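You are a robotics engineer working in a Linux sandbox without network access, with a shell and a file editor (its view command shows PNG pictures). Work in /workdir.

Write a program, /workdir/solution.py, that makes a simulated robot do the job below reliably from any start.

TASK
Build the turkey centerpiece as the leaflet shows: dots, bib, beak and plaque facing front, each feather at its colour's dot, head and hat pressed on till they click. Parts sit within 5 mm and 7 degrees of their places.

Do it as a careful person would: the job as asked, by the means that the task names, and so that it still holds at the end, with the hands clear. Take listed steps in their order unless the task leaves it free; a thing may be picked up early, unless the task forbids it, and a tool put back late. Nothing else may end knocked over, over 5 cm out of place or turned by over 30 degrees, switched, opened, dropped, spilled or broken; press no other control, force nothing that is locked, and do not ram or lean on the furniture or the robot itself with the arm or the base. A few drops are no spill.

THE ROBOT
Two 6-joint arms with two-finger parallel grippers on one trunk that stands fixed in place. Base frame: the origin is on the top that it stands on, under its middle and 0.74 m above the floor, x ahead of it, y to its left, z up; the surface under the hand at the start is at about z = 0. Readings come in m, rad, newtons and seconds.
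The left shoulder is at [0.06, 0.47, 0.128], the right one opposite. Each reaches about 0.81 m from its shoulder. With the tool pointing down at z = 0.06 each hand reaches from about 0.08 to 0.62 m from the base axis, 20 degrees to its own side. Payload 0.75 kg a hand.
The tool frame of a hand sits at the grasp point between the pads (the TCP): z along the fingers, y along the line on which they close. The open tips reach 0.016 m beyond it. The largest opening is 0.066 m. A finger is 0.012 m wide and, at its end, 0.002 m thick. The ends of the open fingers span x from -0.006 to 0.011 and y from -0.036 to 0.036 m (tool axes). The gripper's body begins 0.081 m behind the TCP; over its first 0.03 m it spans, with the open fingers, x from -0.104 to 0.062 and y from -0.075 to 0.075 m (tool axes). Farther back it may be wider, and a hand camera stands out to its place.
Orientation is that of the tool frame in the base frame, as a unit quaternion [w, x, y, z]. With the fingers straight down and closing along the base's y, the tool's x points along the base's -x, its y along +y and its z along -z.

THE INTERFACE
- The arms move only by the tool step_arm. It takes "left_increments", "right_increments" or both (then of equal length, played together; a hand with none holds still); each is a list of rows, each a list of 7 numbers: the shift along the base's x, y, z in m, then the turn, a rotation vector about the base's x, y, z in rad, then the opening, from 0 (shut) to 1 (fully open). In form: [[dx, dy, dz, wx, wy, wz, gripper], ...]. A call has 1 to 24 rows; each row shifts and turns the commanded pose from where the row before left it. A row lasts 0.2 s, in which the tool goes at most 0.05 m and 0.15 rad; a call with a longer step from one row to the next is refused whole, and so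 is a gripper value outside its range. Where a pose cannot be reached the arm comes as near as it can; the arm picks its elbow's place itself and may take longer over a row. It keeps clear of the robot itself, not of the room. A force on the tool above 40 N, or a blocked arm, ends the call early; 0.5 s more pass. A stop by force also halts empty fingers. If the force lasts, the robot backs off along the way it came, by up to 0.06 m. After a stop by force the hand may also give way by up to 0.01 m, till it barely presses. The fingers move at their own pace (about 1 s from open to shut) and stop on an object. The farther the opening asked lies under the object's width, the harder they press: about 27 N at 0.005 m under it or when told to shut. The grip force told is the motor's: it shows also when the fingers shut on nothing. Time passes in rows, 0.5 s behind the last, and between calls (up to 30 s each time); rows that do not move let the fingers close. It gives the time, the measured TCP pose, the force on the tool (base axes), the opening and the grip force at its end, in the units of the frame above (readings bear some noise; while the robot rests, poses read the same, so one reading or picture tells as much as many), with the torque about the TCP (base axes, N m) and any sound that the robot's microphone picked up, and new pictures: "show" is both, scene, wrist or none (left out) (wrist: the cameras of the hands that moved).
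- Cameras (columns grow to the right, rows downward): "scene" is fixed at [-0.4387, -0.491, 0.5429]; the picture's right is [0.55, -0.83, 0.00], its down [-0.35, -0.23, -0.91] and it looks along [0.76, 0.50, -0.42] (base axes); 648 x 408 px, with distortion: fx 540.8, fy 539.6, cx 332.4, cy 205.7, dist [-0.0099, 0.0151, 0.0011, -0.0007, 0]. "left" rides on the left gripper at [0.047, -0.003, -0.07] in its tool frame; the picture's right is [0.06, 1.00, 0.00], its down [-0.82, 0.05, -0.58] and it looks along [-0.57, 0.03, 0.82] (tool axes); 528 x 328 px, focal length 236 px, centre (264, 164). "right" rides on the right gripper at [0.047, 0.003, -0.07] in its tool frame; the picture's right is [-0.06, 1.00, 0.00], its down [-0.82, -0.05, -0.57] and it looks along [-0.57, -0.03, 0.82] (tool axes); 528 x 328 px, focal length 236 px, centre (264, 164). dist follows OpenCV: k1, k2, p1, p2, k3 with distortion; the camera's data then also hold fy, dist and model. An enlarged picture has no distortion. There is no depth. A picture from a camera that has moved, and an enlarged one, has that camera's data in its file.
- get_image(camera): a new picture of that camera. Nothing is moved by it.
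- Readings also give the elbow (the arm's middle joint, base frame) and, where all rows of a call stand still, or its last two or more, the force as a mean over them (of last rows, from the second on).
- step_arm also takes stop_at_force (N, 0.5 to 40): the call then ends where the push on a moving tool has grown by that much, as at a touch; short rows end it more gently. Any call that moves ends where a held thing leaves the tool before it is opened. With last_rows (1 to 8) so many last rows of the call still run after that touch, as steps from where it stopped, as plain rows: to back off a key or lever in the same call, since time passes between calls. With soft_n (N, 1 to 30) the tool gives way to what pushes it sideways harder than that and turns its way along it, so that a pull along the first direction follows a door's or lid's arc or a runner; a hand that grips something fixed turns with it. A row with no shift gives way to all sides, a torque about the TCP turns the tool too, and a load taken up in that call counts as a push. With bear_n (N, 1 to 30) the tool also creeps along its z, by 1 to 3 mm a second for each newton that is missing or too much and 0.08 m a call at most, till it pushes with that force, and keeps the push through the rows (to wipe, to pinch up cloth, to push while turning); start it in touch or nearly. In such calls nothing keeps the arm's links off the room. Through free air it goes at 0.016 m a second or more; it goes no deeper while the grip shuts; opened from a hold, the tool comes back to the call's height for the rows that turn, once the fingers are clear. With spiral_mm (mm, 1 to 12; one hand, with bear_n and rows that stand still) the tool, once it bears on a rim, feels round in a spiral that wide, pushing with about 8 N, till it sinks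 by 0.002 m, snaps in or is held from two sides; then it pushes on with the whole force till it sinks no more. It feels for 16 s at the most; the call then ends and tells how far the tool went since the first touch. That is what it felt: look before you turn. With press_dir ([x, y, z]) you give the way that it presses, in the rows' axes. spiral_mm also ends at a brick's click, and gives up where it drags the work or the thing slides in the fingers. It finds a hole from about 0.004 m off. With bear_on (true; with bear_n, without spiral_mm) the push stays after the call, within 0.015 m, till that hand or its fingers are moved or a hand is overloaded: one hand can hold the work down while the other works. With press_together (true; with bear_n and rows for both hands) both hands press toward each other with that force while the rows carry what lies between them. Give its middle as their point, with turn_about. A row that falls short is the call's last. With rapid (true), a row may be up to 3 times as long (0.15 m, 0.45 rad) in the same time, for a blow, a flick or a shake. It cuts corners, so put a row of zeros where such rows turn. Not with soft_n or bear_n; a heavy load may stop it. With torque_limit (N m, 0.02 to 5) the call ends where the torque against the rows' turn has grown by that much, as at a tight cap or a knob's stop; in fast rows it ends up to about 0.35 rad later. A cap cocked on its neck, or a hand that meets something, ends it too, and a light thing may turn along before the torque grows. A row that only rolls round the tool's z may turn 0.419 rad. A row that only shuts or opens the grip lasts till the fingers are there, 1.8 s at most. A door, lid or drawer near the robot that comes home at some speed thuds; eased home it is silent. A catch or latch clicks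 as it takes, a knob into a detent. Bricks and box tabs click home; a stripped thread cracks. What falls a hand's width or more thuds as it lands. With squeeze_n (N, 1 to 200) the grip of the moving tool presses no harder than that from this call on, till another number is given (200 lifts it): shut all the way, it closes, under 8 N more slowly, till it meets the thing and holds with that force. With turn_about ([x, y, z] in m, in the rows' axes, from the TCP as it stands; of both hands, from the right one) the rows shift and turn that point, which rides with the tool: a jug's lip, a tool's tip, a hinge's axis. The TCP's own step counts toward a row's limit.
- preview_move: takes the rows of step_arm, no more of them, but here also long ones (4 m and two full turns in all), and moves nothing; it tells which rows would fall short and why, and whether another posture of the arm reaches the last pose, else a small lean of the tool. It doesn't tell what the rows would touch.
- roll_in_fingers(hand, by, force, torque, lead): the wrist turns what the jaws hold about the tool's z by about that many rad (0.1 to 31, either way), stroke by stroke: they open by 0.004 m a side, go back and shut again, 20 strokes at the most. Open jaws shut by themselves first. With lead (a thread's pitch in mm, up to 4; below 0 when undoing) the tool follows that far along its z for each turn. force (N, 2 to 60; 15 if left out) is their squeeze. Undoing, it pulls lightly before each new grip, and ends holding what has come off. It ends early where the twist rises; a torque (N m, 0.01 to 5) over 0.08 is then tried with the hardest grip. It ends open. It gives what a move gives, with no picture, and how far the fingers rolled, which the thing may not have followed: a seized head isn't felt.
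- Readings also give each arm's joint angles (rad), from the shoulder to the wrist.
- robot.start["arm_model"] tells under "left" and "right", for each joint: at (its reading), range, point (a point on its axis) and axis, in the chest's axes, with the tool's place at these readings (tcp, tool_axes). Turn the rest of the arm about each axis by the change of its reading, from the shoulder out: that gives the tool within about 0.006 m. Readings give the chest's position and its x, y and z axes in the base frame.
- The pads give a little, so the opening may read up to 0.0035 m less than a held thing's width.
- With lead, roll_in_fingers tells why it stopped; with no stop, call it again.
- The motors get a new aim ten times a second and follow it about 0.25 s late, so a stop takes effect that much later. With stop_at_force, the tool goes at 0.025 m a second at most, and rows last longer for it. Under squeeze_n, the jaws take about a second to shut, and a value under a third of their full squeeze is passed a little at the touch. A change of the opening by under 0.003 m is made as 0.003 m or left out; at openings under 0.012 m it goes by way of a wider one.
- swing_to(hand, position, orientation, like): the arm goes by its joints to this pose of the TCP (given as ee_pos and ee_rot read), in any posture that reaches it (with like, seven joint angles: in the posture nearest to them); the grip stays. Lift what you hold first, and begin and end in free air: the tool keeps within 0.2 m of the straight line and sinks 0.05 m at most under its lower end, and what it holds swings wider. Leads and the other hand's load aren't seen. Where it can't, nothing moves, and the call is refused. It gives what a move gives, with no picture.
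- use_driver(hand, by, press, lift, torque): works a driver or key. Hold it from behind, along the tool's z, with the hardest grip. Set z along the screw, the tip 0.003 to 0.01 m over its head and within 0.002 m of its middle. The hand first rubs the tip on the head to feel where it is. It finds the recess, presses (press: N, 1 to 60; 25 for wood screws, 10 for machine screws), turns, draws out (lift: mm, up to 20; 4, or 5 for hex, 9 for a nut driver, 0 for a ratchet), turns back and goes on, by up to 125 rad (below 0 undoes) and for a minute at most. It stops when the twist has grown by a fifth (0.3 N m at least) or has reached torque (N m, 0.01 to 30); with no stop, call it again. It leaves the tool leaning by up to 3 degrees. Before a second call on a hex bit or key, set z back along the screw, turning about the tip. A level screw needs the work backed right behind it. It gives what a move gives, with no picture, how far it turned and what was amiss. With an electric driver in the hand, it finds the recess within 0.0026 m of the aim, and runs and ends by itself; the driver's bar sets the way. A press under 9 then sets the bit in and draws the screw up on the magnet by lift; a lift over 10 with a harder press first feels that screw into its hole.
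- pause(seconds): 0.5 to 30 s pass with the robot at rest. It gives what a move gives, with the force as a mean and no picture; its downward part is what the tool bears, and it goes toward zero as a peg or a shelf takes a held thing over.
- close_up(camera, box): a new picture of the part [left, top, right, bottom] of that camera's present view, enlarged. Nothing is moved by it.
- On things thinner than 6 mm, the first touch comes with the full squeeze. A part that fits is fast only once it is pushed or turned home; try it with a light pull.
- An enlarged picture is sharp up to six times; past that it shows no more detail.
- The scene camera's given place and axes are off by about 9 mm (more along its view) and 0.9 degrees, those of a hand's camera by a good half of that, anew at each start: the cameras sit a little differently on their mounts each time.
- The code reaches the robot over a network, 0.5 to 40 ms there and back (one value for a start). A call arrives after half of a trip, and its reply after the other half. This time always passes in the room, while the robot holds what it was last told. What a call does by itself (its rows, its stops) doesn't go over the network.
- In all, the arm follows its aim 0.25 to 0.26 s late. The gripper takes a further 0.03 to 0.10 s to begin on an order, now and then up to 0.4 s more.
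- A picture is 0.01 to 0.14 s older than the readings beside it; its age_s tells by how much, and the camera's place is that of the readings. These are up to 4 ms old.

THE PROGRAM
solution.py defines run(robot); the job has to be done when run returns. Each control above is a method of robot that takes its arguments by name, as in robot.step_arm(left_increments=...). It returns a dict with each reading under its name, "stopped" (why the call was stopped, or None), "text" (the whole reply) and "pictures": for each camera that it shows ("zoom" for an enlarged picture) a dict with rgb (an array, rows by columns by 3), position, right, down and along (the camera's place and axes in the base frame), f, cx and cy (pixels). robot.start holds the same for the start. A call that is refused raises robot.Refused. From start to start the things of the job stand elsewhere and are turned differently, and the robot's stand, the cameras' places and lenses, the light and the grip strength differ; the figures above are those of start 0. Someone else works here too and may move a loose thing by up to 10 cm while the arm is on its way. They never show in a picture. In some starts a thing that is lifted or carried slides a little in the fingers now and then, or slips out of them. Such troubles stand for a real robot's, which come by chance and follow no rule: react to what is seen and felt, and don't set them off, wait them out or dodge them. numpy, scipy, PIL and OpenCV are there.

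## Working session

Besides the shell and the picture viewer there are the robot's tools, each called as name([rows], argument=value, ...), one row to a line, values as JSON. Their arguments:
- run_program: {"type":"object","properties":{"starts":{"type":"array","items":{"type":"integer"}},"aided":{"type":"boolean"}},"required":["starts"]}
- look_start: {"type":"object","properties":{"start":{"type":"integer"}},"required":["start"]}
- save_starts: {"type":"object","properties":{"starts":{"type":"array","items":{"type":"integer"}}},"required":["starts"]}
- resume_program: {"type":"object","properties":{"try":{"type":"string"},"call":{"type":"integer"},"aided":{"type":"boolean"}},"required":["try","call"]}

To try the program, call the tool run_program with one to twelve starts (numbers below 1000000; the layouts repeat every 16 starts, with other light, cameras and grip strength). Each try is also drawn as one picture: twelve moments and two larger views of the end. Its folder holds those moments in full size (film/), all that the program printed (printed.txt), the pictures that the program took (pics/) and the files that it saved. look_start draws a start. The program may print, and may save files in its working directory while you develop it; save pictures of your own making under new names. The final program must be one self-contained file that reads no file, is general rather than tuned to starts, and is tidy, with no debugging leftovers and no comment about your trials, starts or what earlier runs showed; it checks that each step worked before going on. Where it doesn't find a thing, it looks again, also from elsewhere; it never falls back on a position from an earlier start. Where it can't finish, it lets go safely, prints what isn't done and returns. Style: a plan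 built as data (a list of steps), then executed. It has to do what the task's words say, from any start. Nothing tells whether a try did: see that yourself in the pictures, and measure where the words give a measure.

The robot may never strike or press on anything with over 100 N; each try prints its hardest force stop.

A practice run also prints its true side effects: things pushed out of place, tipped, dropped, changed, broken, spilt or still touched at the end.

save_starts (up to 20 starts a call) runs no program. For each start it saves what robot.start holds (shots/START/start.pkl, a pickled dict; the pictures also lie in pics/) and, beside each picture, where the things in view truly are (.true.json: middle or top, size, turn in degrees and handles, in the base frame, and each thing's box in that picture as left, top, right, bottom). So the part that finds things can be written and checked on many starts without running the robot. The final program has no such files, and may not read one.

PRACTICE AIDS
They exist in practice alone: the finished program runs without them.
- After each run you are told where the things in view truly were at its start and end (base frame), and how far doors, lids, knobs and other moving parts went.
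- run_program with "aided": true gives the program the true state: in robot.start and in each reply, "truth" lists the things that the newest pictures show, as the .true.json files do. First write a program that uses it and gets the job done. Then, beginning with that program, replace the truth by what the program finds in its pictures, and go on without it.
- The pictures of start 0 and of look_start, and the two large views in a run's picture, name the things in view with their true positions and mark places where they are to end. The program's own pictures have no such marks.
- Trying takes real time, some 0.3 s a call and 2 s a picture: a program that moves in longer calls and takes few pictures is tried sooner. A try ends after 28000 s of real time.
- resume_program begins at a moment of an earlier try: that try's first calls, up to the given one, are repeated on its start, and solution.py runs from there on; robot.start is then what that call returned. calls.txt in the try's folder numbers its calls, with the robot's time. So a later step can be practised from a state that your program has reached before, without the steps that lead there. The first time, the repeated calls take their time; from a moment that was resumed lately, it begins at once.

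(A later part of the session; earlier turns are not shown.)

```bash
cd /workdir; cat src/40_vision.py src/42_paints.py src/50_arm.py
```

```text
# ---------------------------------------------------------------- fitting shapes to pictures

class View:
    """One picture, with its camera's pose and the gains that make its colours neutral."""

    def __init__(self, picture, camera, gains=1.0):
        self.picture, self.camera, self.gains = picture, camera, gains
        self.focal = picture["f"]
        self.centre = np.array([picture["cx"], picture["cy"]]) - 0.5
        self.size = np.array(picture["rgb"].shape[1::-1])
        self.blurred = {}

    @cached_property
    def rgb(self):
        return self.picture["rgb"].astype(np.float32) * np.float32(self.gains) / 255

    def project(self, points):
        local = (points - self.camera[:3, 3]) @ self.camera[:3, :3]
        depth = np.maximum(local[..., 2:], 0.002)
        return local[..., :2] / depth * self.focal + self.centre, local[..., 2]

    def rays(self, pixels):
        local = np.c_[(pixels - self.centre) / self.focal, np.ones(len(pixels))]
        return unit(local) @ self.camera[:3, :3].T

    def table_points(self, pixels, height):
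        rays = self.rays(pixels)
        return self.camera[:3, 3] + rays * (height - self.camera[2, 3]) / np.minimum(rays[:, 2:], -0.001)

    def shows(self, pixels, margin=2):
        return np.all((pixels >= margin) & (pixels <= self.size - 1 - margin), axis=-1)

    def colours(self, pixels, blur=0.6):
        """Colours at an array of pixel places (rows x columns x 2)."""
        blur = round(blur, 1)
        if blur not in self.blurred:
            self.blurred[blur] = cv2.GaussianBlur(self.rgb, (0, 0), blur)
        return cv2.remap(self.blurred[blur], pixels.astype(np.float32), None, cv2.INTER_LINEAR,
                         borderMode=cv2.BORDER_REPLICATE)


def pixel_grid(view, step):
    return np.stack(np.meshgrid(*(np.arange(step / 2, size, step) for size in view.size)), -1)


def tone(rgb):
    """Brightness and two colour coordinates that shading leaves nearly unchanged."""
    red, green, blue = np.moveaxis(rgb, -1, 0)
    total = red + green + blue + 0.05
    return np.stack([np.log(total / 3), (red - green) / total, (green - blue) / total], -1)


def likeness(tones, paint):
    """How much each tone looks like the paint, from 0 to 1."""
    mean, weights = PAINTS[paint]
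    miss = (tones - mean) @ weights
    return 1 / (1 + ((miss * miss).sum(-1) / 12) ** 2)


def trace(view, pixels, things):
    """Depth and solid that each pixel sees among things, a list of (shape, pose)."""
    rays = view.rays(pixels)
    depth, seen = np.full(len(rays), np.inf), np.full(len(rays), None)
    for shape, pose in things:
        eye, local = carry(inverse(pose), view.camera[:3, 3]), rays @ pose[:3, :3]
        for solid in shape.solids:
            here = solid.hit(eye, local)
            nearer = here < depth
            depth[nearer], seen[nearer] = here[nearer], solid
    return depth, seen


def edge_segments(view, shape, pose):
    """Stretches of edge that face the camera: (end, other end, solid, inner paint, outer paint, hole).
    Walking along one in the picture, its inner side lies to the right."""
    eye = carry(inverse(pose), view.camera[:3, 3])
    found = []
    for solid in shape.solids:
        if solid.outlined:
            pixels, depth = view.project(carry(pose, solid.points))
            loop = cv2.convexHull(pixels.astype(np.float32), returnPoints=False).ravel()
            found += [(solid.points[a], solid.points[b], solid, solid.paint, None, False)
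                      for a, b in zip(loop, np.roll(loop, -1)) if min(depth[a], depth[b]) > 0.01]
    for mark in shape.marks:
        if unit(eye - mark.points.mean(0)) @ mark.facing > 0.2:
            found += [(b, a, None, mark.inner, mark.outer, mark.hole)
                      for a, b in zip(mark.points, np.roll(mark.points, -1, 0))]
    for a, b, one, other, paint in shape.creases:
        towards = unit(eye - a)
        if min(towards @ one, towards @ other) > 0.15:
            found.append((a, b, None, paint, paint, False))
    return found


@dataclass
class Edges:
    """Visible edge points of a shape, with the paints expected on both sides of each."""
    points: np.ndarray
    pixels: np.ndarray
    normals: np.ndarray
    inner: np.ndarray
    outer: np.ndarray
    hole: np.ndarray


def visible_edges(view, shape, pose, others, count=400):
    segments = edge_segments(view, shape, pose)
    if not segments:
        return None
    start, end, solid, inner, outer, hole = (np.array(column) for column in zip(*segments))
    start, end = carry(pose, start), carry(pose, end)
    first, last = view.project(start)[0], view.project(end)[0]
    reach = np.cumsum(np.minimum(np.linalg.norm(last - first, axis=1), 1000))
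    along = np.arange(0.5, reach[-1], np.clip(reach[-1] / count, 1.5, 6))
    which = np.searchsorted(reach, along)
    part = (reach[which] - along) / np.diff(reach, prepend=0)[which]
    points = end[which] + part[:, None] * (start - end)[which]
    pixels, depth = view.project(points)
    keep = view.shows(pixels) & (depth > 0.01)
    which, points, pixels = which[keep], points[keep], pixels[keep]
    normals = unit(last - first)[which] @ np.array([[0, -1], [1, 0]])
    things = [(shape, pose), *others]
    distance = np.linalg.norm(points - view.camera[:3, 3], axis=1)
    depth_in, seen_in = trace(view, pixels - 0.7 * normals, things)
    depth_out, seen_out = trace(view, pixels + 2.0 * normals, things)
    drawn = np.equal(solid[which], None)
    slack = 2 * MM + 10 * distance / view.focal
    keep = np.where(drawn, np.minimum(depth_in, depth_out) > distance - slack,
                    (seen_in == solid[which]) & (depth_out > distance - 0.5 * MM))
    behind = np.array(["any" if seen is None else seen.paint for seen in seen_out], object)
    outer = np.where(drawn, outer[which], behind)
    if keep.sum() < 8:
        return None
    return Edges(points[keep], pixels[keep], normals[keep], inner[which][keep], outer[keep], hole[which][keep])


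def edge_evidence(view, edges, across):
    """How much each place across each edge point (offsets in pixels) looks like that edge, 0 to 1."""
    step = across[1] - across[0]
    side = max(1, int(round(2.0 / step)))
    wide = np.r_[across[0] - step * np.arange(side, 0, -1), across, across[-1] + step * np.arange(1, side + 1)]
    places = edges.pixels[:, None] + wide[:, None] * edges.normals[:, None]
    tangent = edges.normals[:, None, ::-1] * [1, -1]
    rgb = sum(view.colours(places + k * tangent, max(0.6, 0.5 * step)) for k in (-1.2, 0, 1.2)) / 3
    change = np.gradient(np.log(rgb + 0.08), axis=1)[:, side:-side] / min(step, 1.0)
    strength = np.linalg.norm(change, axis=2)
    tones = tone(rgb)
    before, after = tones[:, :-2 * side], tones[:, 2 * side:]
    fits = np.zeros_like(strength)
    for inner, outer in set(zip(edges.inner, edges.outer)):
        rows = (edges.inner == inner) & (edges.outer == outer)
        if outer == inner:
            beyond = 0.6 * likeness(after[rows], inner)
        elif outer == "any":
            beyond = 1 - 0.8 * likeness(after[rows], inner)
        else:
            beyond = 0.15 + 0.85 * likeness(after[rows], outer)
        fits[rows] = likeness(before[rows], inner) * beyond
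    fits[edges.hole] *= np.where(change[edges.hole].sum(2) > 0, 1.4, 0.1)
    peak = cv2.dilate(strength, np.ones((1, 2 * side + 1), np.uint8))
    crest = (strength / (peak + 1e-6)) ** 4
    return fits * crest * peak ** 2 / (peak ** 2 + 0.035 ** 2) * view.shows(places[:, side:-side], 1)


def edge_motion(view, edges, pose):
    """How far each edge point moves across its edge, in pixels, per unit of a step of the pose."""
    axes = view.camera[:3, :3]
    local = (edges.points - view.camera[:3, 3]) @ axes
    outward = np.c_[edges.normals, -(edges.normals * local[:, :2]).sum(1) / local[:, 2]]
    slide = view.focal / local[:, 2:] * outward @ axes.T
    return np.c_[slide, np.cross(edges.points - pose[:3, 3], slide)]


def best_guess(motion, evidence, across, cov, random):
    """Random search for the step that lays most edge points on evidence."""
    rows = np.arange(len(motion))[:: max(1, len(motion) // 200)]
    motion, evidence, step = motion[rows], evidence[rows].astype(np.float32), across[1] - across[0]
    root = np.linalg.cholesky(cov)
    seeds, width = np.zeros((1, 6)), 1.0
    for count, soft in ((4000, 2.0), (2000, 1.4), (1500, 1.0), (1000, 0.7)):
        trials = np.r_[seeds, seeds[random.integers(len(seeds), size=count)] + width * random.normal(size=(count, 6))]
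        smooth = cv2.GaussianBlur(evidence, (0, 1), soft) * soft
        smooth[:, [0, -1]] = 0
        index = np.clip(np.rint((trials @ root.T @ motion.T - across[0]) / step), 0, len(across) - 1).astype(int)
        score = smooth[np.arange(len(rows)), index].mean(1) * (1 - 0.006 * (trials ** 2).sum(1))
        seeds, width = trials[np.argsort(-score)[:25]], width * 0.4
    return root @ seeds[0]


@dataclass
class Fit:
    pose: np.ndarray
    cov: np.ndarray
    support: float = 0.0
    count: int = 0


def fit(view, shape, pose, cov, others=(), rounds=4):
    """The pose near the expected one at which the shape's edges lie on those in the picture.
    Its support is the share of the visible edge that the picture bears out."""
    expected, prior = pose, np.linalg.inv(cov)
    result, reach = Fit(pose, cov), None
    for stage in range(rounds):
        edges = visible_edges(view, shape, pose, others)
        if edges is None:
            return Fit(expected, cov)
        motion = edge_motion(view, edges, pose)
        scale = view.focal / np.linalg.norm(edges.points - view.camera[:3, 3], axis=1).mean()
        noise = np.hypot(0.6, 0.15 * MM * scale)
        if reach is None:
            reach = min(3 * np.sqrt(((motion @ cov) * motion).sum(1)).mean(), 90)
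        reach = max(reach, 4 * noise, 4)
        across = np.linspace(-reach, reach, 61 if reach > 15 else 41)
        evidence = edge_evidence(view, edges, across)
        step = np.zeros(6)
        if stage == 0 and reach > 5 * noise:
            step = best_guess(motion, evidence, across, cov, np.random.default_rng(0))
        drift = offset(expected, pose)
        for width in np.maximum(np.array([0.2, 0.14, 0.1, 0.07, 0.05, 0.05]) * reach, 1.5 * noise):
            near = evidence * np.exp(-0.5 * ((across - (motion @ step)[:, None]) / width) ** 2)
            target = (near ** 2 * across).sum(1) / ((near ** 2).sum(1) + 1e-9)
            weight = near.max(1) * min(1.0, 80 / len(motion)) / max(noise, 0.5 * width) ** 2
            information = prior + (motion.T * weight) @ motion
            step = np.linalg.solve(information, (motion.T * weight) @ target - prior @ drift)
        pose = nudge(pose, step)
        result = Fit(pose, np.linalg.inv(information), float(np.minimum(near.max(1) / 0.4, 1).mean()), len(motion))
        reach *= 0.35
    return result


def paint_model(rgb):
    """A paint's usual tone, and weights for a miss from it: shade, gloss and tinted light change it most."""
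    mean = tone(np.array(rgb) / 255)
    colour = mean * [0, 1, 1]
    depth = np.linalg.norm(colour)
    ways = np.array([[0.32, 0, 0], 0.17 * colour, np.array([0, 1, 1]) * (0.005 + 0.04 * depth)])
    return mean, np.linalg.cholesky(np.linalg.inv(ways.T @ ways + np.eye(3) * (0.005 + 0.04 * depth) ** 2))


PAINTS = {name: paint_model(rgb) for name, rgb in {
    "table": (108, 122, 131), "walnut": (86, 66, 51), "beech": (120, 93, 58), "pine": (129, 110, 78),
    "brown": (86, 59, 43), "face": (107, 74, 51), "wing": (53, 42, 36), "foot": (78, 53, 29),
    "peg": (114, 93, 60), "beak": (150, 121, 45), "gold": (91, 74, 35),
    "cream": (126, 123, 109), "white": (141, 141, 138), "paper": (138, 138, 134), "black": (46, 45, 43),
    "finger": (35, 35, 34), "purple": (76, 56, 88), "red": (108, 44, 37), "orange": (122, 75, 38),
    "yellow": (130, 113, 33), "green": (59, 91, 49), "teal": (45, 90, 88), "pink": (125, 83, 89)}.items()}


# ---------------------------------------------------------------- one arm

UPPER_LENGTH, FORE_LENGTH, HAND_LENGTH = 0.30585, 0.3, 0.1997
WIDE_OPEN = 66 * MM
JOINT_LIMITS = np.array([[-2.2, -1.2, 0.25, -2.9, 0.25, -2.95], [2.2, 1.36, 2.6, 2.9, 2.13, 2.95]])
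# How far a joint trails its command: by friction, by more friction under load, and by the load itself.
JOINT_SLACK, LOAD_SLACK, LOAD_DROOP = 0.001 * np.array([[3.6, 2.4, 6, 1.6, 1.6, 3.6], [0, 11.6, 3.3, 14, 0, 0],
                                                        [0, 23, 21, 100, 60, 0]])
JOINT_REACH = np.array([0.5, 0.55, 0.45, 0.2, 0.25, 0.12])
# How far off the readings may be: joint zeros, the arm's base, the camera on its mount.
FLAW_SIZES = np.r_[np.array([0.7, 0.7, 0.7, 2, 2, 2]) * DEG, [3 * MM] * 3, [0.4 * DEG] * 3,
                   [5 * MM] * 3, [0.5 * DEG] * 3]


class Setback(Exception):
    """Something did not go as planned; the step that was under way may be tried afresh."""


def link_poses(joints):
    """Poses of upper arm, forearm and tool, seen from the shoulder."""
    upper = turn(EZ, joints[0]) @ turn(EY, joints[1])
    fore = upper @ shift(z=UPPER_LENGTH) @ turn(EY, joints[2]) @ turn(EZ, joints[3])
    tool = fore @ shift(z=FORE_LENGTH) @ turn(EY, joints[4]) @ turn(EZ, joints[5]) @ shift(z=HAND_LENGTH)
    return upper, fore, tool


def gravity_loads(joints):
    """The weight of the arm on each joint, as the summed levers of the links that it bears."""
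    upper, fore, tool = link_poses(joints)
    elbow, wrist = fore[:3, 3], carry(fore, FORE_LENGTH * EZ)
    masses = carry(tool, [-0.01, 0, -0.12]), carry(fore, 0.15 * EZ), carry(upper, 0.2 * EZ)
    hinges = (0, upper[:3, 1], 3), (elbow, upper[:3, 1], 2), (elbow, fore[:3, 2], 1), (wrist, fore[:3, 1], 1)
    levers = [np.cross(np.sum(np.subtract(masses[:count], point), 0), EZ) @ axis for point, axis, count in hinges]
    return np.array([0, *levers, 0])


def joint_angles(tool):
    """The elbow-up joint angles for a tool pose seen from the shoulder; a straight elbow if it is too far."""
    wrist = tool[:3, 3] - HAND_LENGTH * tool[:3, 2]
    bend = (wrist @ wrist - UPPER_LENGTH ** 2 - FORE_LENGTH ** 2) / (2 * UPPER_LENGTH * FORE_LENGTH)
    waist, elbow = np.arctan2(wrist[1], wrist[0]), np.arccos(np.clip(bend, -1, 1))
    shoulder = (np.arctan2(np.hypot(*wrist[:2]), wrist[2])
                - np.arctan2(FORE_LENGTH * np.sin(elbow), UPPER_LENGTH + FORE_LENGTH * np.cos(elbow)))
    rest = (turn(EZ, waist) @ turn(EY, shoulder + elbow)).T @ tool
    return np.array([waist, shoulder, elbow, np.arctan2(rest[1, 2], rest[0, 2]),
                     np.arccos(np.clip(rest[2, 2], -1, 1)), np.arctan2(rest[2, 1], -rest[2, 0])])


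def leeway(joints):
    """How far the joints are from their limits, and the hand from folding onto the forearm."""
    folding = 2.1 - 0.35 * (abs(joints[5]) - 1.5) - joints[4]
    return min((joints - JOINT_LIMITS[0]).min(), (JOINT_LIMITS[1] - joints).min(), folding)


def travel(joints, other):
    """A rough measure, in metres, of how far the arm moves between two postures."""
    return np.linalg.norm((other - joints) * JOINT_REACH, axis=-1)


def sweep(joints, other, spacing):
    return np.linspace(joints, other, int(travel(joints, other) / spacing) + 2)[1:]


class Arm:
    def __init__(self, robot, side):
        self.robot, self.side, self.partner = robot, side, None
        start = robot.start
        self.shoulder = shift(*np.add(start["chest position"], start["arm_model"][side]["point"][1]))
        self.read(start)
        picture = start["pictures"][side]
        axes = Rotation.from_matrix(np.c_[picture["right"], picture["down"], picture["along"]]).as_matrix()
        self.given_mount = inverse(self.shoulder @ link_poses(self.joints)[2]) @ frame(axes, picture["position"])
        self.set_flaws(np.zeros(len(FLAW_SIZES)))
        self.aim, self.sag = self.joints, np.zeros(6)
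        self.grip = min(self.opening / WIDE_OPEN, 1.0)
        self.gains = None
        self.held = self.hold = None

    def set_flaws(self, flaws):
        self.flaws, self.zeros = flaws, flaws[:6]
        self.base, self.mount = nudge(self.shoulder, flaws[6:12]), nudge(self.given_mount, flaws[12:])

    def read(self, reply):
        w, x, y, z = reply[f"{self.side}_ee_rot"]
        tool = frame(Rotation.from_quat([x, y, z, w]).as_matrix(), reply[f"{self.side}_ee_pos"])
        self.joints = joint_angles(inverse(self.shoulder) @ tool)
        self.opening = reply[f"{self.side}_opening"]

    def take_command(self):
        """Gives the robot a known pose to count the later steps from; the hand must be in free air."""
        self.aim = self.joints
        tool = self.shoulder @ link_poses(self.aim)[2]
        orientation = np.roll(Rotation.from_matrix(tool[:3, :3]).as_quat(), 1)
        self.read(self.robot.swing_to(hand=self.side, position=tool[:3, 3].tolist(), orientation=orientation.tolist()))
        self.sag = np.zeros(6)

    def tool_at(self, joints):
        return self.base @ link_poses(joints + self.zeros)[2]

    @property
    def pose(self):
        return self.tool_at(self.joints)

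    def joints_for(self, pose, spare=0.0):
        """The readings at which the tool truly has this pose, or None if it is out of reach."""
        joints = joint_angles(inverse(self.base) @ pose) - self.zeros
        return joints if leeway(joints) > spare else None

    def reach(self, pose):
        joints = self.joints_for(pose, -0.04)
        if joints is None:
            raise Setback(f"the {self.side} arm cannot reach that far")
        return joints

    def parts(self, joints=None, opening=None):
        """The arm's hand, forearm and upper arm as (shape, pose)."""
        upper, fore, tool = self.base @ link_poses((self.joints if joints is None else joints) + self.zeros)
        hand = hand_shape(round(self.opening if opening is None else opening, 4))
        return [(hand, tool), (FOREARM, fore), (UPPER_ARM, upper)]

    def margins(self, joints, obstacles, opening):
        """How near the arm and what it holds come to the obstacles in a posture, and how low they reach."""
        upper, fore, tool = self.base @ link_poses(joints + self.zeros)
        hand = [PALM.skin, *finger_points(FINGER.skin, opening)]
        if self.held:
            hand.append(carry(self.held.local, self.held.shape.skin))
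        points = np.r_[carry(tool, np.vstack(hand)), carry(fore, FOREARM.skin)]
        return obstacles.gap(np.r_[points, carry(upper, UPPER_ARM.skin)]), points[:, 2].min()

    def send(self, aims, **options):
        """Commands a list of postures as rows of tool steps; returns what was heard on the way."""
        rows, heard = [], ""
        for aim in aims:
            step = offset(link_poses(self.aim)[2], link_poses(aim)[2])
            count = int(max(np.linalg.norm(step[:3]) / 0.048, np.linalg.norm(step[3:]) / 0.145)) + 1
            rows += [[*map(float, step / count), float(self.grip)]] * count
            self.aim = aim
        for first in range(0, len(rows), 24):
            reply = self.robot.step_arm(**{f"{self.side}_increments": rows[first:first + 24]}, **options)
            self.read(reply)
            self.partner.read(reply)
            heard += reply["text"]
            if reply["stopped"]:
                self.aim, self.sag = self.joints, np.zeros(6)
                raise Setback(f"the {self.side} arm was stopped: {reply['stopped']}")
        return heard

    def follow(self, path, touching=False):
        """Moves through postures. Each joint is led by its slack, which is given back at the end."""
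        stops = np.array([self.joints, *path, path[-1], path[-1]])
        steps = np.diff(stops[:-2], axis=0)
        ways = np.sign([steps[0], *steps, steps[-1], 0 * steps[-1]]) * (abs(steps).sum(0) > 0.0007)
        loads = np.array([gravity_loads(joints) for joints in stops])
        heard = self.send(stops + ways * (JOINT_SLACK + LOAD_SLACK * abs(loads)) + LOAD_DROOP * loads + self.sag)
        if not touching:
            self.sag = self.sag + (path[-1] - self.joints) / 2
        return heard

    def glide(self, pose, spacing=8 * MM, touching=False):
        """Moves the tool straight to a pose."""
        return self.follow(np.array([self.reach(stop) for stop in between(self.pose, pose, spacing)]), touching)

    def settle(self, pose, within=1 * MM, tries=5):
        for _ in range(tries):
            distance, angle = apart(self.pose, pose)
            if max(distance, 0.1 * angle) < within:
                break
            self.glide(pose)

    def open_to(self, opening):
        if self.grip != min(opening / WIDE_OPEN, 1.0):
            self.grip = min(opening / WIDE_OPEN, 1.0)
            self.send([self.aim] * 3)
```

```bash
cd /workdir; cat src/60_room.py src/62_calibration.py src/70_grips.py
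```

```text
# ---------------------------------------------------------------- what is where, and how to get there

TALLEST_THING = 0.27
TALLEST_PART = 0.135
ROOMY = 18 * MM
TABLE_COLOUR = np.array([0.47, 0.53, 0.57])


class Thing:
    """Something on the table. It may ride on a base: another thing, or the arm that holds it."""

    def __init__(self, name, shape):
        self.name, self.kind, self.shape = name, name.split()[-1], shape
        self.base = self.local = None

    @property
    def known(self):
        return self.local is not None and (not isinstance(self.base, Thing) or self.base.known)

    @property
    def pose(self):
        return self.local if self.base is None else self.base.pose @ self.local

    @property
    def middle(self):
        return carry(self.pose, self.shape.centre)

    def put(self, pose, base=None):
        self.base, self.local = base, pose if base is None else inverse(base.pose) @ pose

    def forget(self):
        self.base = self.local = None


class Room:
    def __init__(self, robot):
        self.robot = robot
        self.arms = [Arm(robot, "left"), Arm(robot, "right")]
        self.arms[0].partner, self.arms[1].partner = self.arms[::-1]
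        shapes = {"plinth": plinth_shape(), "holder": holder_shape(), "leaflet": leaflet_shape(),
                  "fan": fan_shape(), "plaque": plaque_shape(), "body": body_shape(), "head": head_shape(),
                  "hat": hat_shape(), **{f"{colour} feather": feather_shape(colour) for colour in COLOURS}}
        self.things = {name: Thing(name, shape) for name, shape in shapes.items()}
        self.floor = TALLEST_THING
        self.random = np.random.default_rng(0)

    def standing(self, without=()):
        """The robot's fixed parts and the known things, as (shape, pose)."""
        fixed = [(POLE, np.eye(4))] + [(ARM_BASE, shift(*arm.shoulder[:2, 3])) for arm in self.arms]
        return fixed + [(thing.shape, thing.pose) for thing in self.things.values()
                        if thing.known and thing not in without]

    def scenery(self, without=()):
        return self.standing(without) + self.arms[0].parts() + self.arms[1].parts()

    def obstacles(self, arm, without=()):
        return Obstacles(self.standing([arm.held, *without]) + arm.partner.parts())

    def route(self, arm, goal):
        """Postures to pass through on a clear way to the goal, or None. It keeps high where it can."""
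        obstacles, ends = self.obstacles(arm), np.array([arm.joints, goal])

        def clear(joints):
            wanted = (end_margins + np.outer(travel(ends, joints), [0.15, 0.3])).min(0)
            wanted = np.minimum(wanted, [ROOMY, self.floor]) - [1.5 * MM, 10 * MM]
            return np.all(arm.margins(joints, obstacles, arm.opening) > wanted)

        def free(joints, other):
            return all(map(clear, self.random.permutation(sweep(joints, other, 10 * MM))))

        end_margins = np.array([arm.margins(joints, obstacles, arm.opening) for joints in ends])
        trees, stop = ([[ends[0]]], [[goal]]), ends[0]
        for count in range(3000 if end_margins[1, 0] > 0 else 0):
            mine, theirs = trees[count % 2], trees[1 - count % 2]
            way = mine[int(len(mine) * self.random.random() ** 0.5)]
            if count:
                stride = self.random.normal(size=6) * [0.4, 0.4, 0.5, 0.4, 0.5, 0.3] - [0, 0.5, 0, 0, 0, 0]
                stop = way[-1] + stride * self.random.uniform(0.2, 1) ** 2
                if leeway(stop) < min(0.02, leeway(way[-1])) or not free(way[-1], stop):
                    continue
                mine.append(way + [stop])
            nearest = min(theirs, key=lambda other: travel(other[-1], stop))
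            if free(stop, nearest[-1]):
                return shortened((mine[-1] + nearest[::-1])[::-1 if count % 2 else 1], free)
        return None

    def go(self, arm, goal):
        """Takes the arm to a posture through free air; the other arm makes way if it has to."""
        stops = self.route(arm, goal)
        if stops is None:
            self.park(arm.partner, make_way=False)
            stops = self.route(arm, goal)
        if stops is None:
            raise Setback(f"there is no clear way for the {arm.side} arm")
        self.drive(arm, stops)

    def drive(self, arm, stops):
        legs = [[*sweep(a, b, 28 * MM), b] for a, b in zip(stops, stops[1:])]
        if travel(stops[0], stops[-1]) > 3 * MM:
            arm.follow(np.vstack(legs)[:-1])

    def peer(self, arm, goal):
        """Takes an empty hand to a posture to look from, and spreads its fingers out of the view."""
        self.go(arm, goal)
        arm.open_to(WIDE_OPEN)

    def rise(self, arm):
        """Lifts the hand above everything on the table by the shoulder alone."""
        joints = arm.joints
        while arm.tool_at(joints)[2, 3] < TALLEST_THING + 0.05 and joints[1] > JOINT_LIMITS[0, 1]:
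            joints = joints - [0, 0.02, 0, 0, 0, 0]
        self.drive(arm, [arm.joints, joints])
        arm.take_command()

    def park(self, arm, make_way=True):
        rest = np.array([0.25 * np.sign(arm.shoulder[1, 3]), -0.2, 1.45, 0, 1.5, 0])
        if make_way:
            self.go(arm, rest)
        else:
            self.drive(arm, self.route(arm, rest) or [arm.joints])

    def viewpoints(self, arm, target, distances, elevations):
        """Postures in which the arm's camera looks at the target from these distances and elevations."""
        found, to_tool = [], inverse(arm.mount)
        for distance, elevation, azimuth in itertools.product(distances, elevations, range(0, 360, 20)):
            away = bearing(azimuth * DEG, elevation * DEG)
            camera = pointing(-away, EZ, target + distance * away)
            found += [arm.joints_for(camera @ turn(EZ, roll * DEG) @ to_tool, 0.08) for roll in range(0, 360, 45)]
        return [joints for joints in found if joints is not None]

    def clear_postures(self, arm, postures, also=(), floor=None):
        """Those of the postures that leave room to all that stands, one by one."""
        obstacles = Obstacles(self.standing() + list(also))
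        for joints in postures:
            gap, lowest = arm.margins(joints, obstacles, WIDE_OPEN)
            if gap > ROOMY and lowest > (floor or self.floor):
                yield joints

    def bare_view(self, arm, joints=None):
        """The arm's whole view with no picture in it, for working out what it would show."""
        camera = arm.tool_at(arm.joints if joints is None else joints) @ arm.mount
        return View(self.robot.start["pictures"][arm.side], camera)

    def look(self, arm, points=None, margin=8):
        """A new picture from the arm's camera, enlarged about the points if they are given."""
        whole = self.bare_view(arm)
        if points is None:
            picture = self.robot.get_image(camera=arm.side)["pictures"][arm.side]
        else:
            pixels = np.clip(whole.project(points)[0], 0, whole.size)
            size = np.clip((np.ptp(pixels, axis=0) + 2 * margin) / whole.size, 1 / 5, 1).max() * whole.size
            corner = np.clip((pixels.max(0) + pixels.min(0) - size) / 2, 0, whole.size - size)
            region = [int(edge) for edge in (*corner, *(corner + size))]
            picture = self.robot.close_up(camera=arm.side, box=region)["pictures"]["zoom"]
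        if arm.gains is None:
            arm.gains = self.white_balance(View(picture, whole.camera))
        return View(picture, whole.camera, arm.gains)

    def white_balance(self, view):
        """The gains that give the table top, the bluest thing below the camera, its own colour."""
        pixels = pixel_grid(view, 4).reshape(-1, 2)
        bare = np.isinf(trace(view, pixels, self.scenery())[0]) & on_table(view.table_points(pixels, 0))
        colours = view.colours(pixels[bare][None], 1.5)[0]
        blueness = colours[:, 2] / (colours[:, 0] + 0.05)
        low, high = np.percentile(blueness, [60, 90])
        return TABLE_COLOUR / np.median(colours[(blueness >= low) & (blueness <= high)], axis=0)

    def sight(self, view, thing, cov, pose=None):
        return fit(view, thing.shape, thing.pose if pose is None else pose, cov, self.scenery([thing]))


def shortened(stops, free):
    """The way without those stops that can be passed by."""
    kept, at = [stops[0]], 0
    while at < len(stops) - 1:
        at = next((far for far in range(len(stops) - 1, at + 1, -1) if free(stops[at], stops[far])), at + 1)
        kept.append(stops[at])
    return kept


def on_table(points):
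    """Whether points lie over the part of the table that the arms work on."""
    return (points[..., 0] > -0.02) & (points[..., 0] < 0.72) & (abs(points[..., 1]) < 0.66)


# ---------------------------------------------------------------- learning how the readings err

def sighting(view, found, place, angle):
    """A fitted pose in its camera's frame, and the weights for a miss from it."""
    axes = np.kron(np.eye(2), view.camera[:3, :3].T)
    cov = axes @ found.cov @ axes.T + spread(place, angle)
    return inverse(view.camera) @ found.pose, np.linalg.cholesky(np.linalg.inv(cov)).T


def shaky(view, pose, place, angle):
    """Covariance of a thing's pose as seen by a camera whose own pose is only known so well."""
    arm = lever(pose[:3, 3] - view.camera[:3, 3])
    return arm @ spread(place, angle) @ arm.T


def adjust(room, sightings):
    """Sets both arms' flaws and the plinth's pose so as to explain the sightings best.
    A sighting is (arm, posture, pose seen, weights): of the plinth, or without a posture of the fingers."""
    plinth = room.things["plinth"]
    guess = plinth.pose if plinth.known else np.eye(4)

    def misses(values):
        for arm, flaws in zip(room.arms, values[:-3].reshape(2, -1)):
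            arm.set_flaws(flaws * FLAW_SIZES)
        pose = shift(*(guess[:2, 3] + values[-3:-1] * 0.01)) @ turn(EZ, heading(guess) + values[-1] * 0.03)
        if plinth.known:
            plinth.put(pose)
        rows = [values[:-3], values[-3:] * 0.01]
        for arm, joints, seen, weights in sightings:
            expected = inverse(arm.mount) if joints is None else inverse(arm.tool_at(joints) @ arm.mount) @ pose
            rows.append(weights @ offset(seen, expected))
        return np.concatenate(rows)

    first = np.r_[np.concatenate([arm.flaws / FLAW_SIZES for arm in room.arms]), 0, 0, 0]
    return misses(least_squares(misses, first, loss="soft_l1", f_scale=2.5, ftol=1e-3, diff_step=None).x)


def sight_fingers(room, arm):
    """Sightings of the arm's own fingertips, half shut and wide open."""
    sightings = []
    for opening in (WIDE_OPEN, 26 * MM):
        arm.open_to(opening)
        shape = hand_shape(round(arm.opening, 4))
        view = room.look(arm, carry(arm.pose, shape.solids[0].points[:4] * [[[1, 1, 1]], [[1, -1, 1]]]).reshape(-1, 3), 45)
        found = fit(view, shape, arm.pose, shaky(view, arm.pose, 5 * MM, 0.5 * DEG), rounds=5)
        if found.support > 0.7:
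            sightings.append((arm, None, *sighting(view, found, 0.4 * MM, 0.3 * DEG)))
    arm.open_to(WIDE_OPEN)
    return sightings


def varied(postures, first, count):
    """So many of the postures, as unlike as can be, in an order that makes the way short."""
    postures, chosen = np.array(postures), [first]
    for _ in range(count):
        chosen.append(postures[cdist(postures, chosen).min(1).argmax()])
    for k in range(1, count):
        chosen[k:] = sorted(chosen[k:], key=lambda joints: travel(chosen[k - 1], joints))
    return chosen[1:]


def sight_plinth(room, arm, sightings):
    """Adds sightings of the plinth from many postures of one arm, learning from each."""
    plinth, missed = room.things["plinth"], 0
    postures = room.viewpoints(arm, plinth.middle, (0.4, 0.47), (48, 62, 76))
    postures = room.clear_postures(arm, postures, arm.partner.parts())
    for count, joints in enumerate(varied(list(postures), arm.joints, 8)):
        room.go(arm, joints)
        rough = count - missed < 3
        view = room.look(arm, carry(plinth.pose, plinth.shape.points), 30 if rough else 12)
        found = room.sight(view, plinth, shaky(view, plinth.pose, 6 * MM, (2.5 if rough else 1.2) * DEG))
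        if found.support > 0.7:
            sightings.append((arm, arm.joints, *sighting(view, found, 0.5 * MM, 0.1 * DEG)))
            adjust(room, sightings)
        else:
            missed += 1
        if missed > 2:
            plinth.forget()
            raise Setback("the plinth is no longer where it was seen")


# ---------------------------------------------------------------- where to hold a part

ALL_ROUND = range(0, 360, 15)
FACES = (90, 270)
FINGER_ROOM = 8 * MM


@dataclass
class Grip:
    """The tool's pose in a part's frame, the part's width there, and how much this hold is to be shunned."""
    pose: np.ndarray
    width: float
    fault: float

    @property
    def gape(self):
        return min(self.width + 2 * FINGER_ROOM, WIDE_OPEN)


def pinches(point, width, azimuths, lean, overlap, fault=0.0):
    """Grips that close level on a point, the fingers leaning by up to so many degrees
    and their tips reaching overlap beyond it. Lengths are in millimetres."""
    grips = []
    for azimuth, angle in itertools.product(azimuths, range(-lean, lean + 1, 10)):
        across = bearing(azimuth * DEG, 0)
        along = carry(turn(across, angle * DEG), -EZ)
        pose = pointing(along, across, np.array(point) * MM) @ shift(-3 * MM, 0, (overlap - 16) * MM)
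        grips.append(Grip(pose, width * MM, fault + (angle / 90) ** 2))
    return grips


GRIPS = {
    "plinth": pinches((0, 29.2, 27), 33.5, FACES, 0, 4) + pinches((0, -35, 27), 37, FACES, 0, 4, 0.3),
    "fan": pinches((0, 0, 62), 18.6, FACES, 40, 12),
    "feather": pinches((0, 0, 88), 7.1, FACES, 50, 12),
    "body": pinches((0, 0, 79), 19.2, ALL_ROUND, 50, 4),
    "head": pinches((0, 0, 16), 38, (0, 15, 30, 150, 165, 180, 195, 210, 330, 345), 50, 8),
    "hat": pinches((0, 0, 15), 25.3, ALL_ROUND, 50, 6),
    "plaque": [grip for x in (-45, -30, 0, 30, 45) for grip in pinches((x, 0, 27), 12, FACES, 50, 6, abs(x) / 150)],
}


def stand_off(tool):
    """Where the tool waits before it goes in, and after it has let go."""
    return shift(z=25 * MM) @ tool @ shift(z=-50 * MM)


def way_in(tool):
    return [stand_off(tool), tool @ shift(z=-22 * MM), tool]


def best_of(room, thing, options):
    """The best option that the arm can reach with room to spare, or None.
    An option is (arm, grip, the tool poses that it takes, ...)."""
    obstacles, ranked, best = Obstacles(room.standing([thing])), [], (-np.inf, None)
    for option in options:
        arm, grip, tools = option[:3]
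        postures = list(itertools.takewhile(lambda joints: joints is not None, (arm.joints_for(t, 0.03) for t in tools)))
        if len(postures) == len(tools):
            ranked.append((4 * min(0.25, *map(leeway, postures)) - grip.fault, postures, option))
    for merit, postures, option in sorted(ranked, key=lambda entry: -entry[0]):
        if merit + 1 <= best[0]:
            break
        gap = 12 * MM
        for joints in postures:
            if gap > 2.5 * MM:
                gap = min(gap, option[0].margins(joints, obstacles, option[1].gape)[0])
        if gap > 2.5 * MM and merit + gap / (12 * MM) > best[0]:
            best = merit + gap / (12 * MM), option
    return best[1]


def ways_to_carry(room, thing, start, goals, depth):
    """Options for taking a thing at one pose and setting it down at any of the goals, so deep."""
    for arm, grip in itertools.product(room.arms, GRIPS[thing.kind]):
        taking = way_in(start @ grip.pose)
        if all(arm.joints_for(tool, 0.03) is not None for tool in taking):
            for goal in goals:
                above = goal @ shift(z=depth + 30 * MM) @ grip.pose
                yield arm, grip, [above, *way_in(goal @ grip.pose), *taking], goal
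```

```bash
cd /workdir; cat src/72_handling.py src/74_aligning.py; sed -n '/== head/,/== plaque/p' runs/018_start8/dev.txt | cut -c1-200 | head -90
```

```text
# ---------------------------------------------------------------- taking, moving and letting go

def recheck(room, arm, thing, doubt):
    """Corrects a standing thing's pose by a look from where the arm is."""
    tilt = (4 if thing.kind == "feather" else 0.4) * DEG
    view = room.look(arm, carry(thing.pose, thing.shape.points), 20)
    found = room.sight(view, thing, spread([doubt, doubt, 1 * MM], [tilt, tilt, 3 * DEG]))
    if found.support < 0.55:
        thing.forget()
        raise Setback(f"the {thing.name} is not where it was")
    thing.put(found.pose, thing.base)


def take(room, arm, thing, grip):
    arm.open_to(grip.gape)
    room.go(arm, arm.reach(stand_off(thing.pose @ grip.pose)))
    recheck(room, arm, thing, 4 * MM)
    arm.glide(way_in(thing.pose @ grip.pose)[1])
    recheck(room, arm, thing, 1.5 * MM)
    arm.settle(thing.pose @ grip.pose)
    arm.open_to(0)
    arm.held, arm.hold = thing, grip
    thing.put(arm.pose @ inverse(grip.pose), arm)
    if not -5 * MM < arm.opening - grip.width < 2.5 * MM:
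        raise Setback(f"the fingers did not close on the {thing.name}")


def let_go(arm, base=None):
    """Opens the fingers, leaves what they held to its new base, and draws back."""
    thing, arm.held = arm.held, None
    thing.put(thing.pose, base)
    arm.open_to(arm.hold.gape)
    for tool in way_in(arm.pose)[1::-1]:
        arm.glide(tool)


def level(pose):
    return shift(*pose[:2, 3]) @ turn(EZ, heading(pose))


def slide_path(room, thing, goal):
    """Poses along a clear way over the table from the thing's place to the goal, or None."""
    obstacles, start = Obstacles(room.standing([thing])), level(thing.pose)
    rim = thing.shape.skin[thing.shape.skin[:, 2] > 20 * MM]
    rim = rim[(abs(rim[:, :2]) > rim[:, :2].max(0) - 3 * MM).any(1)]
    ends = np.array([[*pose[:2, 3], heading(pose)] for pose in (start, goal)])
    ends[1, 2] = ends[0, 2] + offset(start, goal)[5]
    wanted = min(14 * MM, obstacles.gap(carry(start, rim)) - 1 * MM)
    for boldness in np.linspace(0, 1, 400):
        stops = np.array([ends[0], *ends + room.random.normal(size=(2, 3)) * [0.06, 0.06, 0.3] * boldness, ends[1]])
        if boldness > 0.5 and room.random.random() < 0.5:
            stops[2:, 2] -= 2 * np.pi * np.sign(ends[1, 2] - ends[0, 2])
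        path = [shift(x, y) @ turn(EZ, yaw) for a, b in zip(stops, stops[1:])
                for x, y, yaw in np.linspace(a, b, int(np.linalg.norm((b - a) * [1, 1, 0.13]) / (8 * MM)) + 2)[1:]]
        if all(obstacles.gap(carry(pose, rim)) > wanted for pose in room.random.permutation(path)):
            return path
    return None


def slide(room, thing, path):
    """Slides a thing along as much of the path as one hold allows."""
    obstacles = Obstacles(room.standing([thing]))

    def stretch(arm, grip):
        postures = []
        for tool in [stand_off(thing.pose @ grip.pose)] + [pose @ grip.pose for pose in path]:
            joints = arm.joints_for(tool, 0.06)
            if joints is None or arm.margins(joints, obstacles, grip.gape)[0] < 6 * MM:
                break
            if postures and abs(joints - postures[-1]).max() > 1 or arm.joints_for(stand_off(tool), 0.03) is None:
                break
            postures.append(joints)
        return postures[1:]

    holds = [(arm, grip, stretch(arm, grip)) for arm in room.arms for grip in GRIPS[thing.kind]]
    arm, grip, postures = max(holds, key=lambda hold: len(hold[2]) - hold[1].fault)
    if not postures:
        raise Setback(f"no hand can slide the {thing.name}")
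    room.park(arm.partner)
    take(room, arm, thing, grip)
    arm.follow(np.array(postures), touching=True)
    let_go(arm)
    thing.put(level(thing.pose))
    return arm


# ---------------------------------------------------------------- lining a held part up with its place

def watch_posts(room, arm, base, hover, tools):
    """Two postures from which the other arm sees the held part at hover and its base, from different sides.
    They leave room for the working arm at the given tool poses."""
    watcher, thing = arm.partner, arm.held
    spot = hover[:3, 3]
    working = [arm.parts(arm.reach(tool)) + [(thing.shape, tool @ thing.local)] for tool in tools]
    pair = [(thing.shape, hover), (base.shape, base.pose)]
    hiders = arm.parts(arm.reach(hover @ inverse(thing.local))) + room.standing([thing, base])
    marks = [carry(pose, shape.skin) for shape, pose in pair]
    marks = np.vstack([room.random.permutation(points[cdist(points, [spot])[:, 0] < 70 * MM])[:20] for points in marks])
    postures = room.viewpoints(watcher, spot, (0.22, 0.29), (22, 34, 46))
    rated = []
    for joints in room.clear_postures(watcher, postures, itertools.chain(*working), 0.05):
        view = room.bare_view(watcher, joints)
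        away = view.camera[:3, 3] - spot
        depth = trace(view, view.project(marks)[0], hiders + watcher.parts(joints, WIDE_OPEN)[:1])[0]
        shown = np.mean(depth > np.linalg.norm(marks - view.camera[:3, 3], axis=1))
        slant = 1 - abs(unit(away)[2] - 0.55) - 0.4 * (unit(away) @ hover[:3, 0]) ** 4
        ease = 1 + 0.3 * min(leeway(joints), 0.3) - 0.1 * travel(watcher.joints, joints)
        rated.append((joints, unit(away), shown ** 2 * slant * ease / np.sqrt(np.linalg.norm(away))))
    if not rated:
        raise Setback(f"the {watcher.side} arm finds no place to watch from")
    postures, ways, merits = map(np.array, zip(*rated))
    pairs = np.outer(merits, merits) * (0.1 + np.sqrt(np.maximum(1 - (ways @ ways.T) ** 2, 0)))
    chosen = sorted(np.unravel_index(pairs.argmax(), pairs.shape), key=lambda index: merits[index])
    return postures[chosen]


def compare(room, camera_arm, thing, base, cov):
    """Corrects the thing's pose, known to within cov, by a picture that shows it along with its base.
    Returns the new covariance, or None if the picture does not show both."""
    near = carry(base.pose, base.shape.skin)
    near = near[cdist(near, [thing.pose[:3, 3]])[:, 0] < thing.shape.radius + 45 * MM]
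    view = room.look(camera_arm, np.r_[carry(thing.pose, thing.shape.points), near])
    anchor = room.sight(view, base, shaky(view, base.pose, 1.5 * MM, 0.4 * DEG) + spread(1 * MM, 0.6 * DEG))
    if anchor.support < 0.35:
        return None
    seen_base, arm = anchor.pose @ inverse(base.pose), lever(thing.pose[:3, 3] - base.pose[:3, 3])
    sight_line = np.r_[thing.pose[:3, 3] - view.camera[:3, 3], 0, 0, 0]
    noise = arm @ anchor.cov @ arm.T + np.outer(sight_line, sight_line) * 0.006 ** 2
    found = room.sight(view, thing, 1.5 * (cov + noise) + spread(0.8 * MM, 0.6 * DEG), seen_base @ thing.pose)
    if found.support < 0.35:
        return None
    noise += found.cov
    gain = cov @ np.linalg.inv(cov + noise + spread(0.1 * MM, 0.15 * DEG))
    thing.put(nudge(thing.pose, gain @ offset(thing.pose, inverse(seen_base) @ found.pose)), thing.base)
    return cov - gain @ cov
[175] == head right lean 20
[194]   cmp l [ 2.71  0.88 -0.01] [-0.46  0.97  0.19] sd [0.99 0.59 0.77]
[197]   cmp l [-0.32 -0.24 -0.34] [ 0.73 -1.27  0.14] sd [0.17 0.21 0.19]
[198]   cmp r [ 0.05 -0.01  0.01] [-0.06 -0.08  0.17] sd [0.15 0.19 0.19]
[199]     glide z 17.0 miss [1.7 0.2 2. ] [ 0.1 -0.4 -0.2] F [ 2.  3. -1.] op 36.4 
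[200]     glide z 11.9 miss [-0.4 -0.6  0.9] [-0.1 -0.   0. ] F [ 1.  1. -0.] op 36.4 
[201]     glide z 5.5 miss [1.2 0.3 5.5] [ 0.1 -0.6 -0. ] F [6. 3. 3.] op 36.4 
[202]   cmp l [-1.4   0.61 -0.19] [ 0.32 -0.31 -0.04] sd [0.36 0.82 0.66]
[202]       seen [-0.1  0.9  5.3  0.4 -0.9 -0.1] head c [0.311, 0.046, 0.131] yaw 37.0 tilt 1 z [0.109, 0.153] 0 tilt 1 z [0.021, 0.113]
[203]     glide z 5.5 miss [ 1.7  1.4 11.5] [ 0.6 -1.  -0.1] F [-2. -2.  3.] op 36.4 
[204]   cmp l [-2.76 -0.19 -0.34] [ 0.62 -1.1  -0.1 ] sd [0.38 0.81 0.66]
[204]       seen [ 0.2  1.6  5.2  1.2 -2.  -0.2] head c [0.312, 0.048, 0.131] yaw 37.0 tilt 2 z [0.109, 0.153] .0 tilt 2 z [0.02, 0.114]
[205]     glide z 5.0 miss [ 2.6  2.8 15. ] [ 1.1 -1.5  0.2] F [-8. -5.  5.] op 36.0 
[206]   cmp l [-3.55 -1.92 -0.9 ] [-2.99  3.   -0.01] sd [0.42 0.82 0.67]
[206]       seen [ 2.   2.7  4.1 -1.9  1.5  0.2] head c [0.312, 0.052, 0.131] yaw 37.0 tilt 6 z [0.107, 0.155] .0 tilt 3 z [0.02, 0.115]
[207]     glide z 5.4 miss [ 4.8  3.9 19.4] [ 1.6 -2.   0.2] F [ 5.  3. 10.] op 36.0 
[208]   cmp l [-5.18 -1.74 -2.13] [-0.7   0.32  0.06] sd [0.47 0.84 0.68]
[208]       seen [ 5.2  6.8  3.2  0.9 -1.7  0.3] head c [0.315, 0.058, 0.132] yaw 37.0 tilt 10 z [0.106, 0.158] 0 tilt 7 z [0.019, 0.119]
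[209]     glide z 4.0 miss [ 2.1  5.6 22. ] [ 1.7 -2.   0.4] F [ 3.  3. 13.] op 36.0 
[210]   cmp l [-5.19 -2.81 -2.15] [-0.51 -0.51  0.01] sd [0.51 0.85 0.71]
[210]       seen [ 7.2 11.4  1.8  1.2 -2.5  0.4] head c [0.314, 0.066, 0.131] yaw 37.0 tilt 23 z [0.1, 0.163] .0 tilt 9 z [0.019, 0.12]
[211]     glide z 2.3 miss [ 3.8  2.3 24.3] [ 1.6 -1.9  0. ] F [ 2. -0. 14.] op 35.7 
[212]   cmp l failed
[212]       seen [16.3 16.5  2.3  1.6 -1.9  0. ] head c [0.316, 0.069, 0.131] yaw 39.0 tilt 26 z [0.099, 0.164] .0 tilt 9 z [0.019, 0.12]
[213]     glide z 2.2 miss [ 4.1  2.7 28.2] [ 1.7 -2.3  0.1] F [-3. -2. 14.] op 35.7 
[214]   cmp l failed
[214]       seen [20.4 19.2  2.2  1.7 -2.3  0.1] head c [0.318, 0.074, 0.131] yaw 39.0 tilt 27 z [0.098, 0.164] 0 tilt 9 z [0.019, 0.121]
[215]     glide z 1.7 miss [ 4.1  2.8 31.7] [ 1.8 -2.4  0.2] F [-12.  -8.  12.] op 35.7 
[216]   cmp l failed
[216]       seen [24.5 21.9  1.7  1.8 -2.4  0.2] head c [0.32, 0.078, 0.131] yaw 39.0 tilt 30 z [0.098, 0.165]  tilt 10 z [0.019, 0.121]
[217]     glide z -27.2 miss [3.6 4.8 6.8] [ 0.9 -1.3  0.4] F [12.  9.  4.] op 35.3 
[218]   cmp l [-5.23 -2.21  2.01] [ 0.93 -0.82  0.01] sd [0.53 0.81 0.89]
[218]       seen [ 22.8  24.5 -25.2   1.9  -2.1   0.4] head c [0.321, 0.093, 0.103] yaw 6.0 tilt 88 z [0.072, 0.135] 0 tilt 1 z [0.021, 0.113]
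[219]     glide z -30.1 miss [2.6 0.7 7.9] [ 0.5 -1.   0.3] F [0. 1. 1.] op 35.3 
[220]   cmp l [-2.95 -1.23  2.21] [ 0.25 -0.73  0.03] sd [0.55 0.82 0.9 ]
[220]       seen [ 27.7  26.2 -27.8   0.8  -1.7   0.4] head c [0.323, 0.095, 0.101] yaw 5.0 tilt 88 z [0.07, 0.132] 0 tilt 0 z [0.021, 0.112]
[220]   PUSH False
[220]   TRIAL head IN [ 30.6  27.4 -30.1   0.5  -1.    0.3]
[225]   cmp l failed
[225]   END [ 0.  0. -0.  0. -0.  0.] head c [0.537, 0.285, 0.015] yaw -157.0 tilt 128 z [-0.018, 0.047]
[225] == hat right lean 30
[242]   cmp l failed
[244]   cmp l failed
[245]   cmp r failed
[246]     glide z 15.9 miss [1.6 1.  0.9] [ 0.1 -0.4  0.3] F [8. 0. 2.] op 24.5 
[247]     glide z 7.6 miss [-0.5  0.4 -3.4] [ 0.1  0.1 -0.1] F [-6.  0. -3.] op 24.5 
[248]     glide z 3.8 miss [-0.   0.7  3.8] [ 0.2 -0.1 -0.1] F [-11.   1.  -3.] op 24.5 
[249]   cmp l failed
[249]       seen [-0.   0.7  3.8  0.2 -0.1 -0.1] hat c [0.317, 0.061, 0.157] yaw 76.0 tilt 0 z [0.144, 0.171] ilt 123 z [-0.018, 0.047]
[250]     glide z -5.6 miss [ 0.9 -0.3  0.4] [-0.  -0.   0.1] F [ 8. -1.  2.] op 24.5 
[251]   cmp l failed
[251]       seen [ 0.8  0.4 -5.6 -0.  -0.   0.1] hat c [0.317, 0.061, 0.148] yaw 76.0 tilt 0 z [0.134, 0.162] ilt 123 z [-0.018, 0.047]
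[252]     glide z -10.3 miss [ 1.1 -0.3 -0.3] [-0.   0.   0.3] F [ 5.  0. -0.] op 24.5 
[253]   cmp l failed
[253]       seen [  2.    0.1 -10.3  -0.    0.    0.3] hat c [0.318, 0.062, 0.143] yaw 76.0 tilt 1 z [0.129, 0.157] ilt 123 z [-0.018, 0.047]
[254]     glide z -12.4 miss [ 0.9 -0.2  1.6] [-0.1 -0.   0. ] F [-1. -0. -2.] op 24.5 
[255]   cmp l failed
[255]       seen [  2.9  -0.1 -12.4  -0.1  -0.    0. ] hat c [0.318, 0.063, 0.141] yaw 76.0 tilt 1 z [0.127, 0.155] ilt 123 z [-0.018, 0.047]
[256]     glide z -16.2 miss [2.1 0.7 1.8] [ 0.  -0.4  0.2] F [ 8. -0.  0.] op 24.5 
[257]   cmp l failed
[257]       seen [  5.    0.6 -16.2   0.   -0.4   0.2] hat c [0.318, 0.065, 0.137] yaw 76.0 tilt 1 z [0.124, 0.151] ilt 123 z [-0.018, 0.047]
[258]     glide z -19.1 miss [ 1.6 -0.2  2.9] [-0.2 -0.4 -0.1] F [10. -0.  1.] op 24.5 
[259]   cmp l failed
[259]       seen [  6.6   0.4 -19.1  -0.2  -0.4  -0.1] hat c [0.319, 0.067, 0.134] yaw 76.0 tilt 1 z [0.12, 0.148] ilt 123 z [-0.018, 0.047]
[260]     glide z -26.6 miss [-0.1  0.4 -0.6] [ 0.   0.1 -0.2] F [-3.  0. -1.] op 24.5 
[261]   cmp l failed
[261]       seen [  6.5   0.8 -26.6   0.    0.1  -0.2] hat c [0.319, 0.067, 0.127] yaw 76.0 tilt 0 z [0.113, 0.141] ilt 123 z [-0.018, 0.047]
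[262]     glide z -26.3 miss [ 1.7 -0.5  3.7] [-0.1 -0.6 -0.2] F [ 9. -0.  3.] op 24.5 
[263]   cmp l failed
[263]       seen [  8.2   0.3 -26.3  -0.1  -0.6  -0.2] hat c [0.319, 0.069, 0.127] yaw 76.0 tilt 1 z [0.113, 0.141] ilt 123 z [-0.018, 0.047]
[264]     glide z -27.9 miss [ 1.  -0.2  6.1] [-0.3 -0.5  0.2] F [-1.  0.  1.] op 24.5 
[265]   cmp l failed
[265]       seen [  9.2   0.1 -27.9  -0.3  -0.5   0.2] hat c [0.32, 0.07, 0.125] yaw 76.0 tilt 1 z [0.111, 0.139] ilt 123 z [-0.018, 0.047]
[266]     glide z -28.9 miss [ 1.6 -0.8  9.1] [-0.5 -1.1  0.1] F [-1. -0.  3.] op 24.1 
[267]   cmp l failed
[267]       seen [ 10.8  -0.7 -28.9  -0.5  -1.1   0.1] hat c [0.321, 0.071, 0.124] yaw 77.0 tilt 8 z [0.107, 0.142] ilt 123 z [-0.018, 0.047]
[267]   PUSH False
[267]   TRIAL hat IN [ 10.8  -0.7 -28.9  -0.5  -1.1   0.1]
[272]   cmp l failed
[272]   END [ 0.  0. -0.  0.  0. -0.] hat c [0.404, 0.166, 0.014] yaw 92.0 tilt 0 z [0.0, 0.027]
[272] == plaque right lean 20
```

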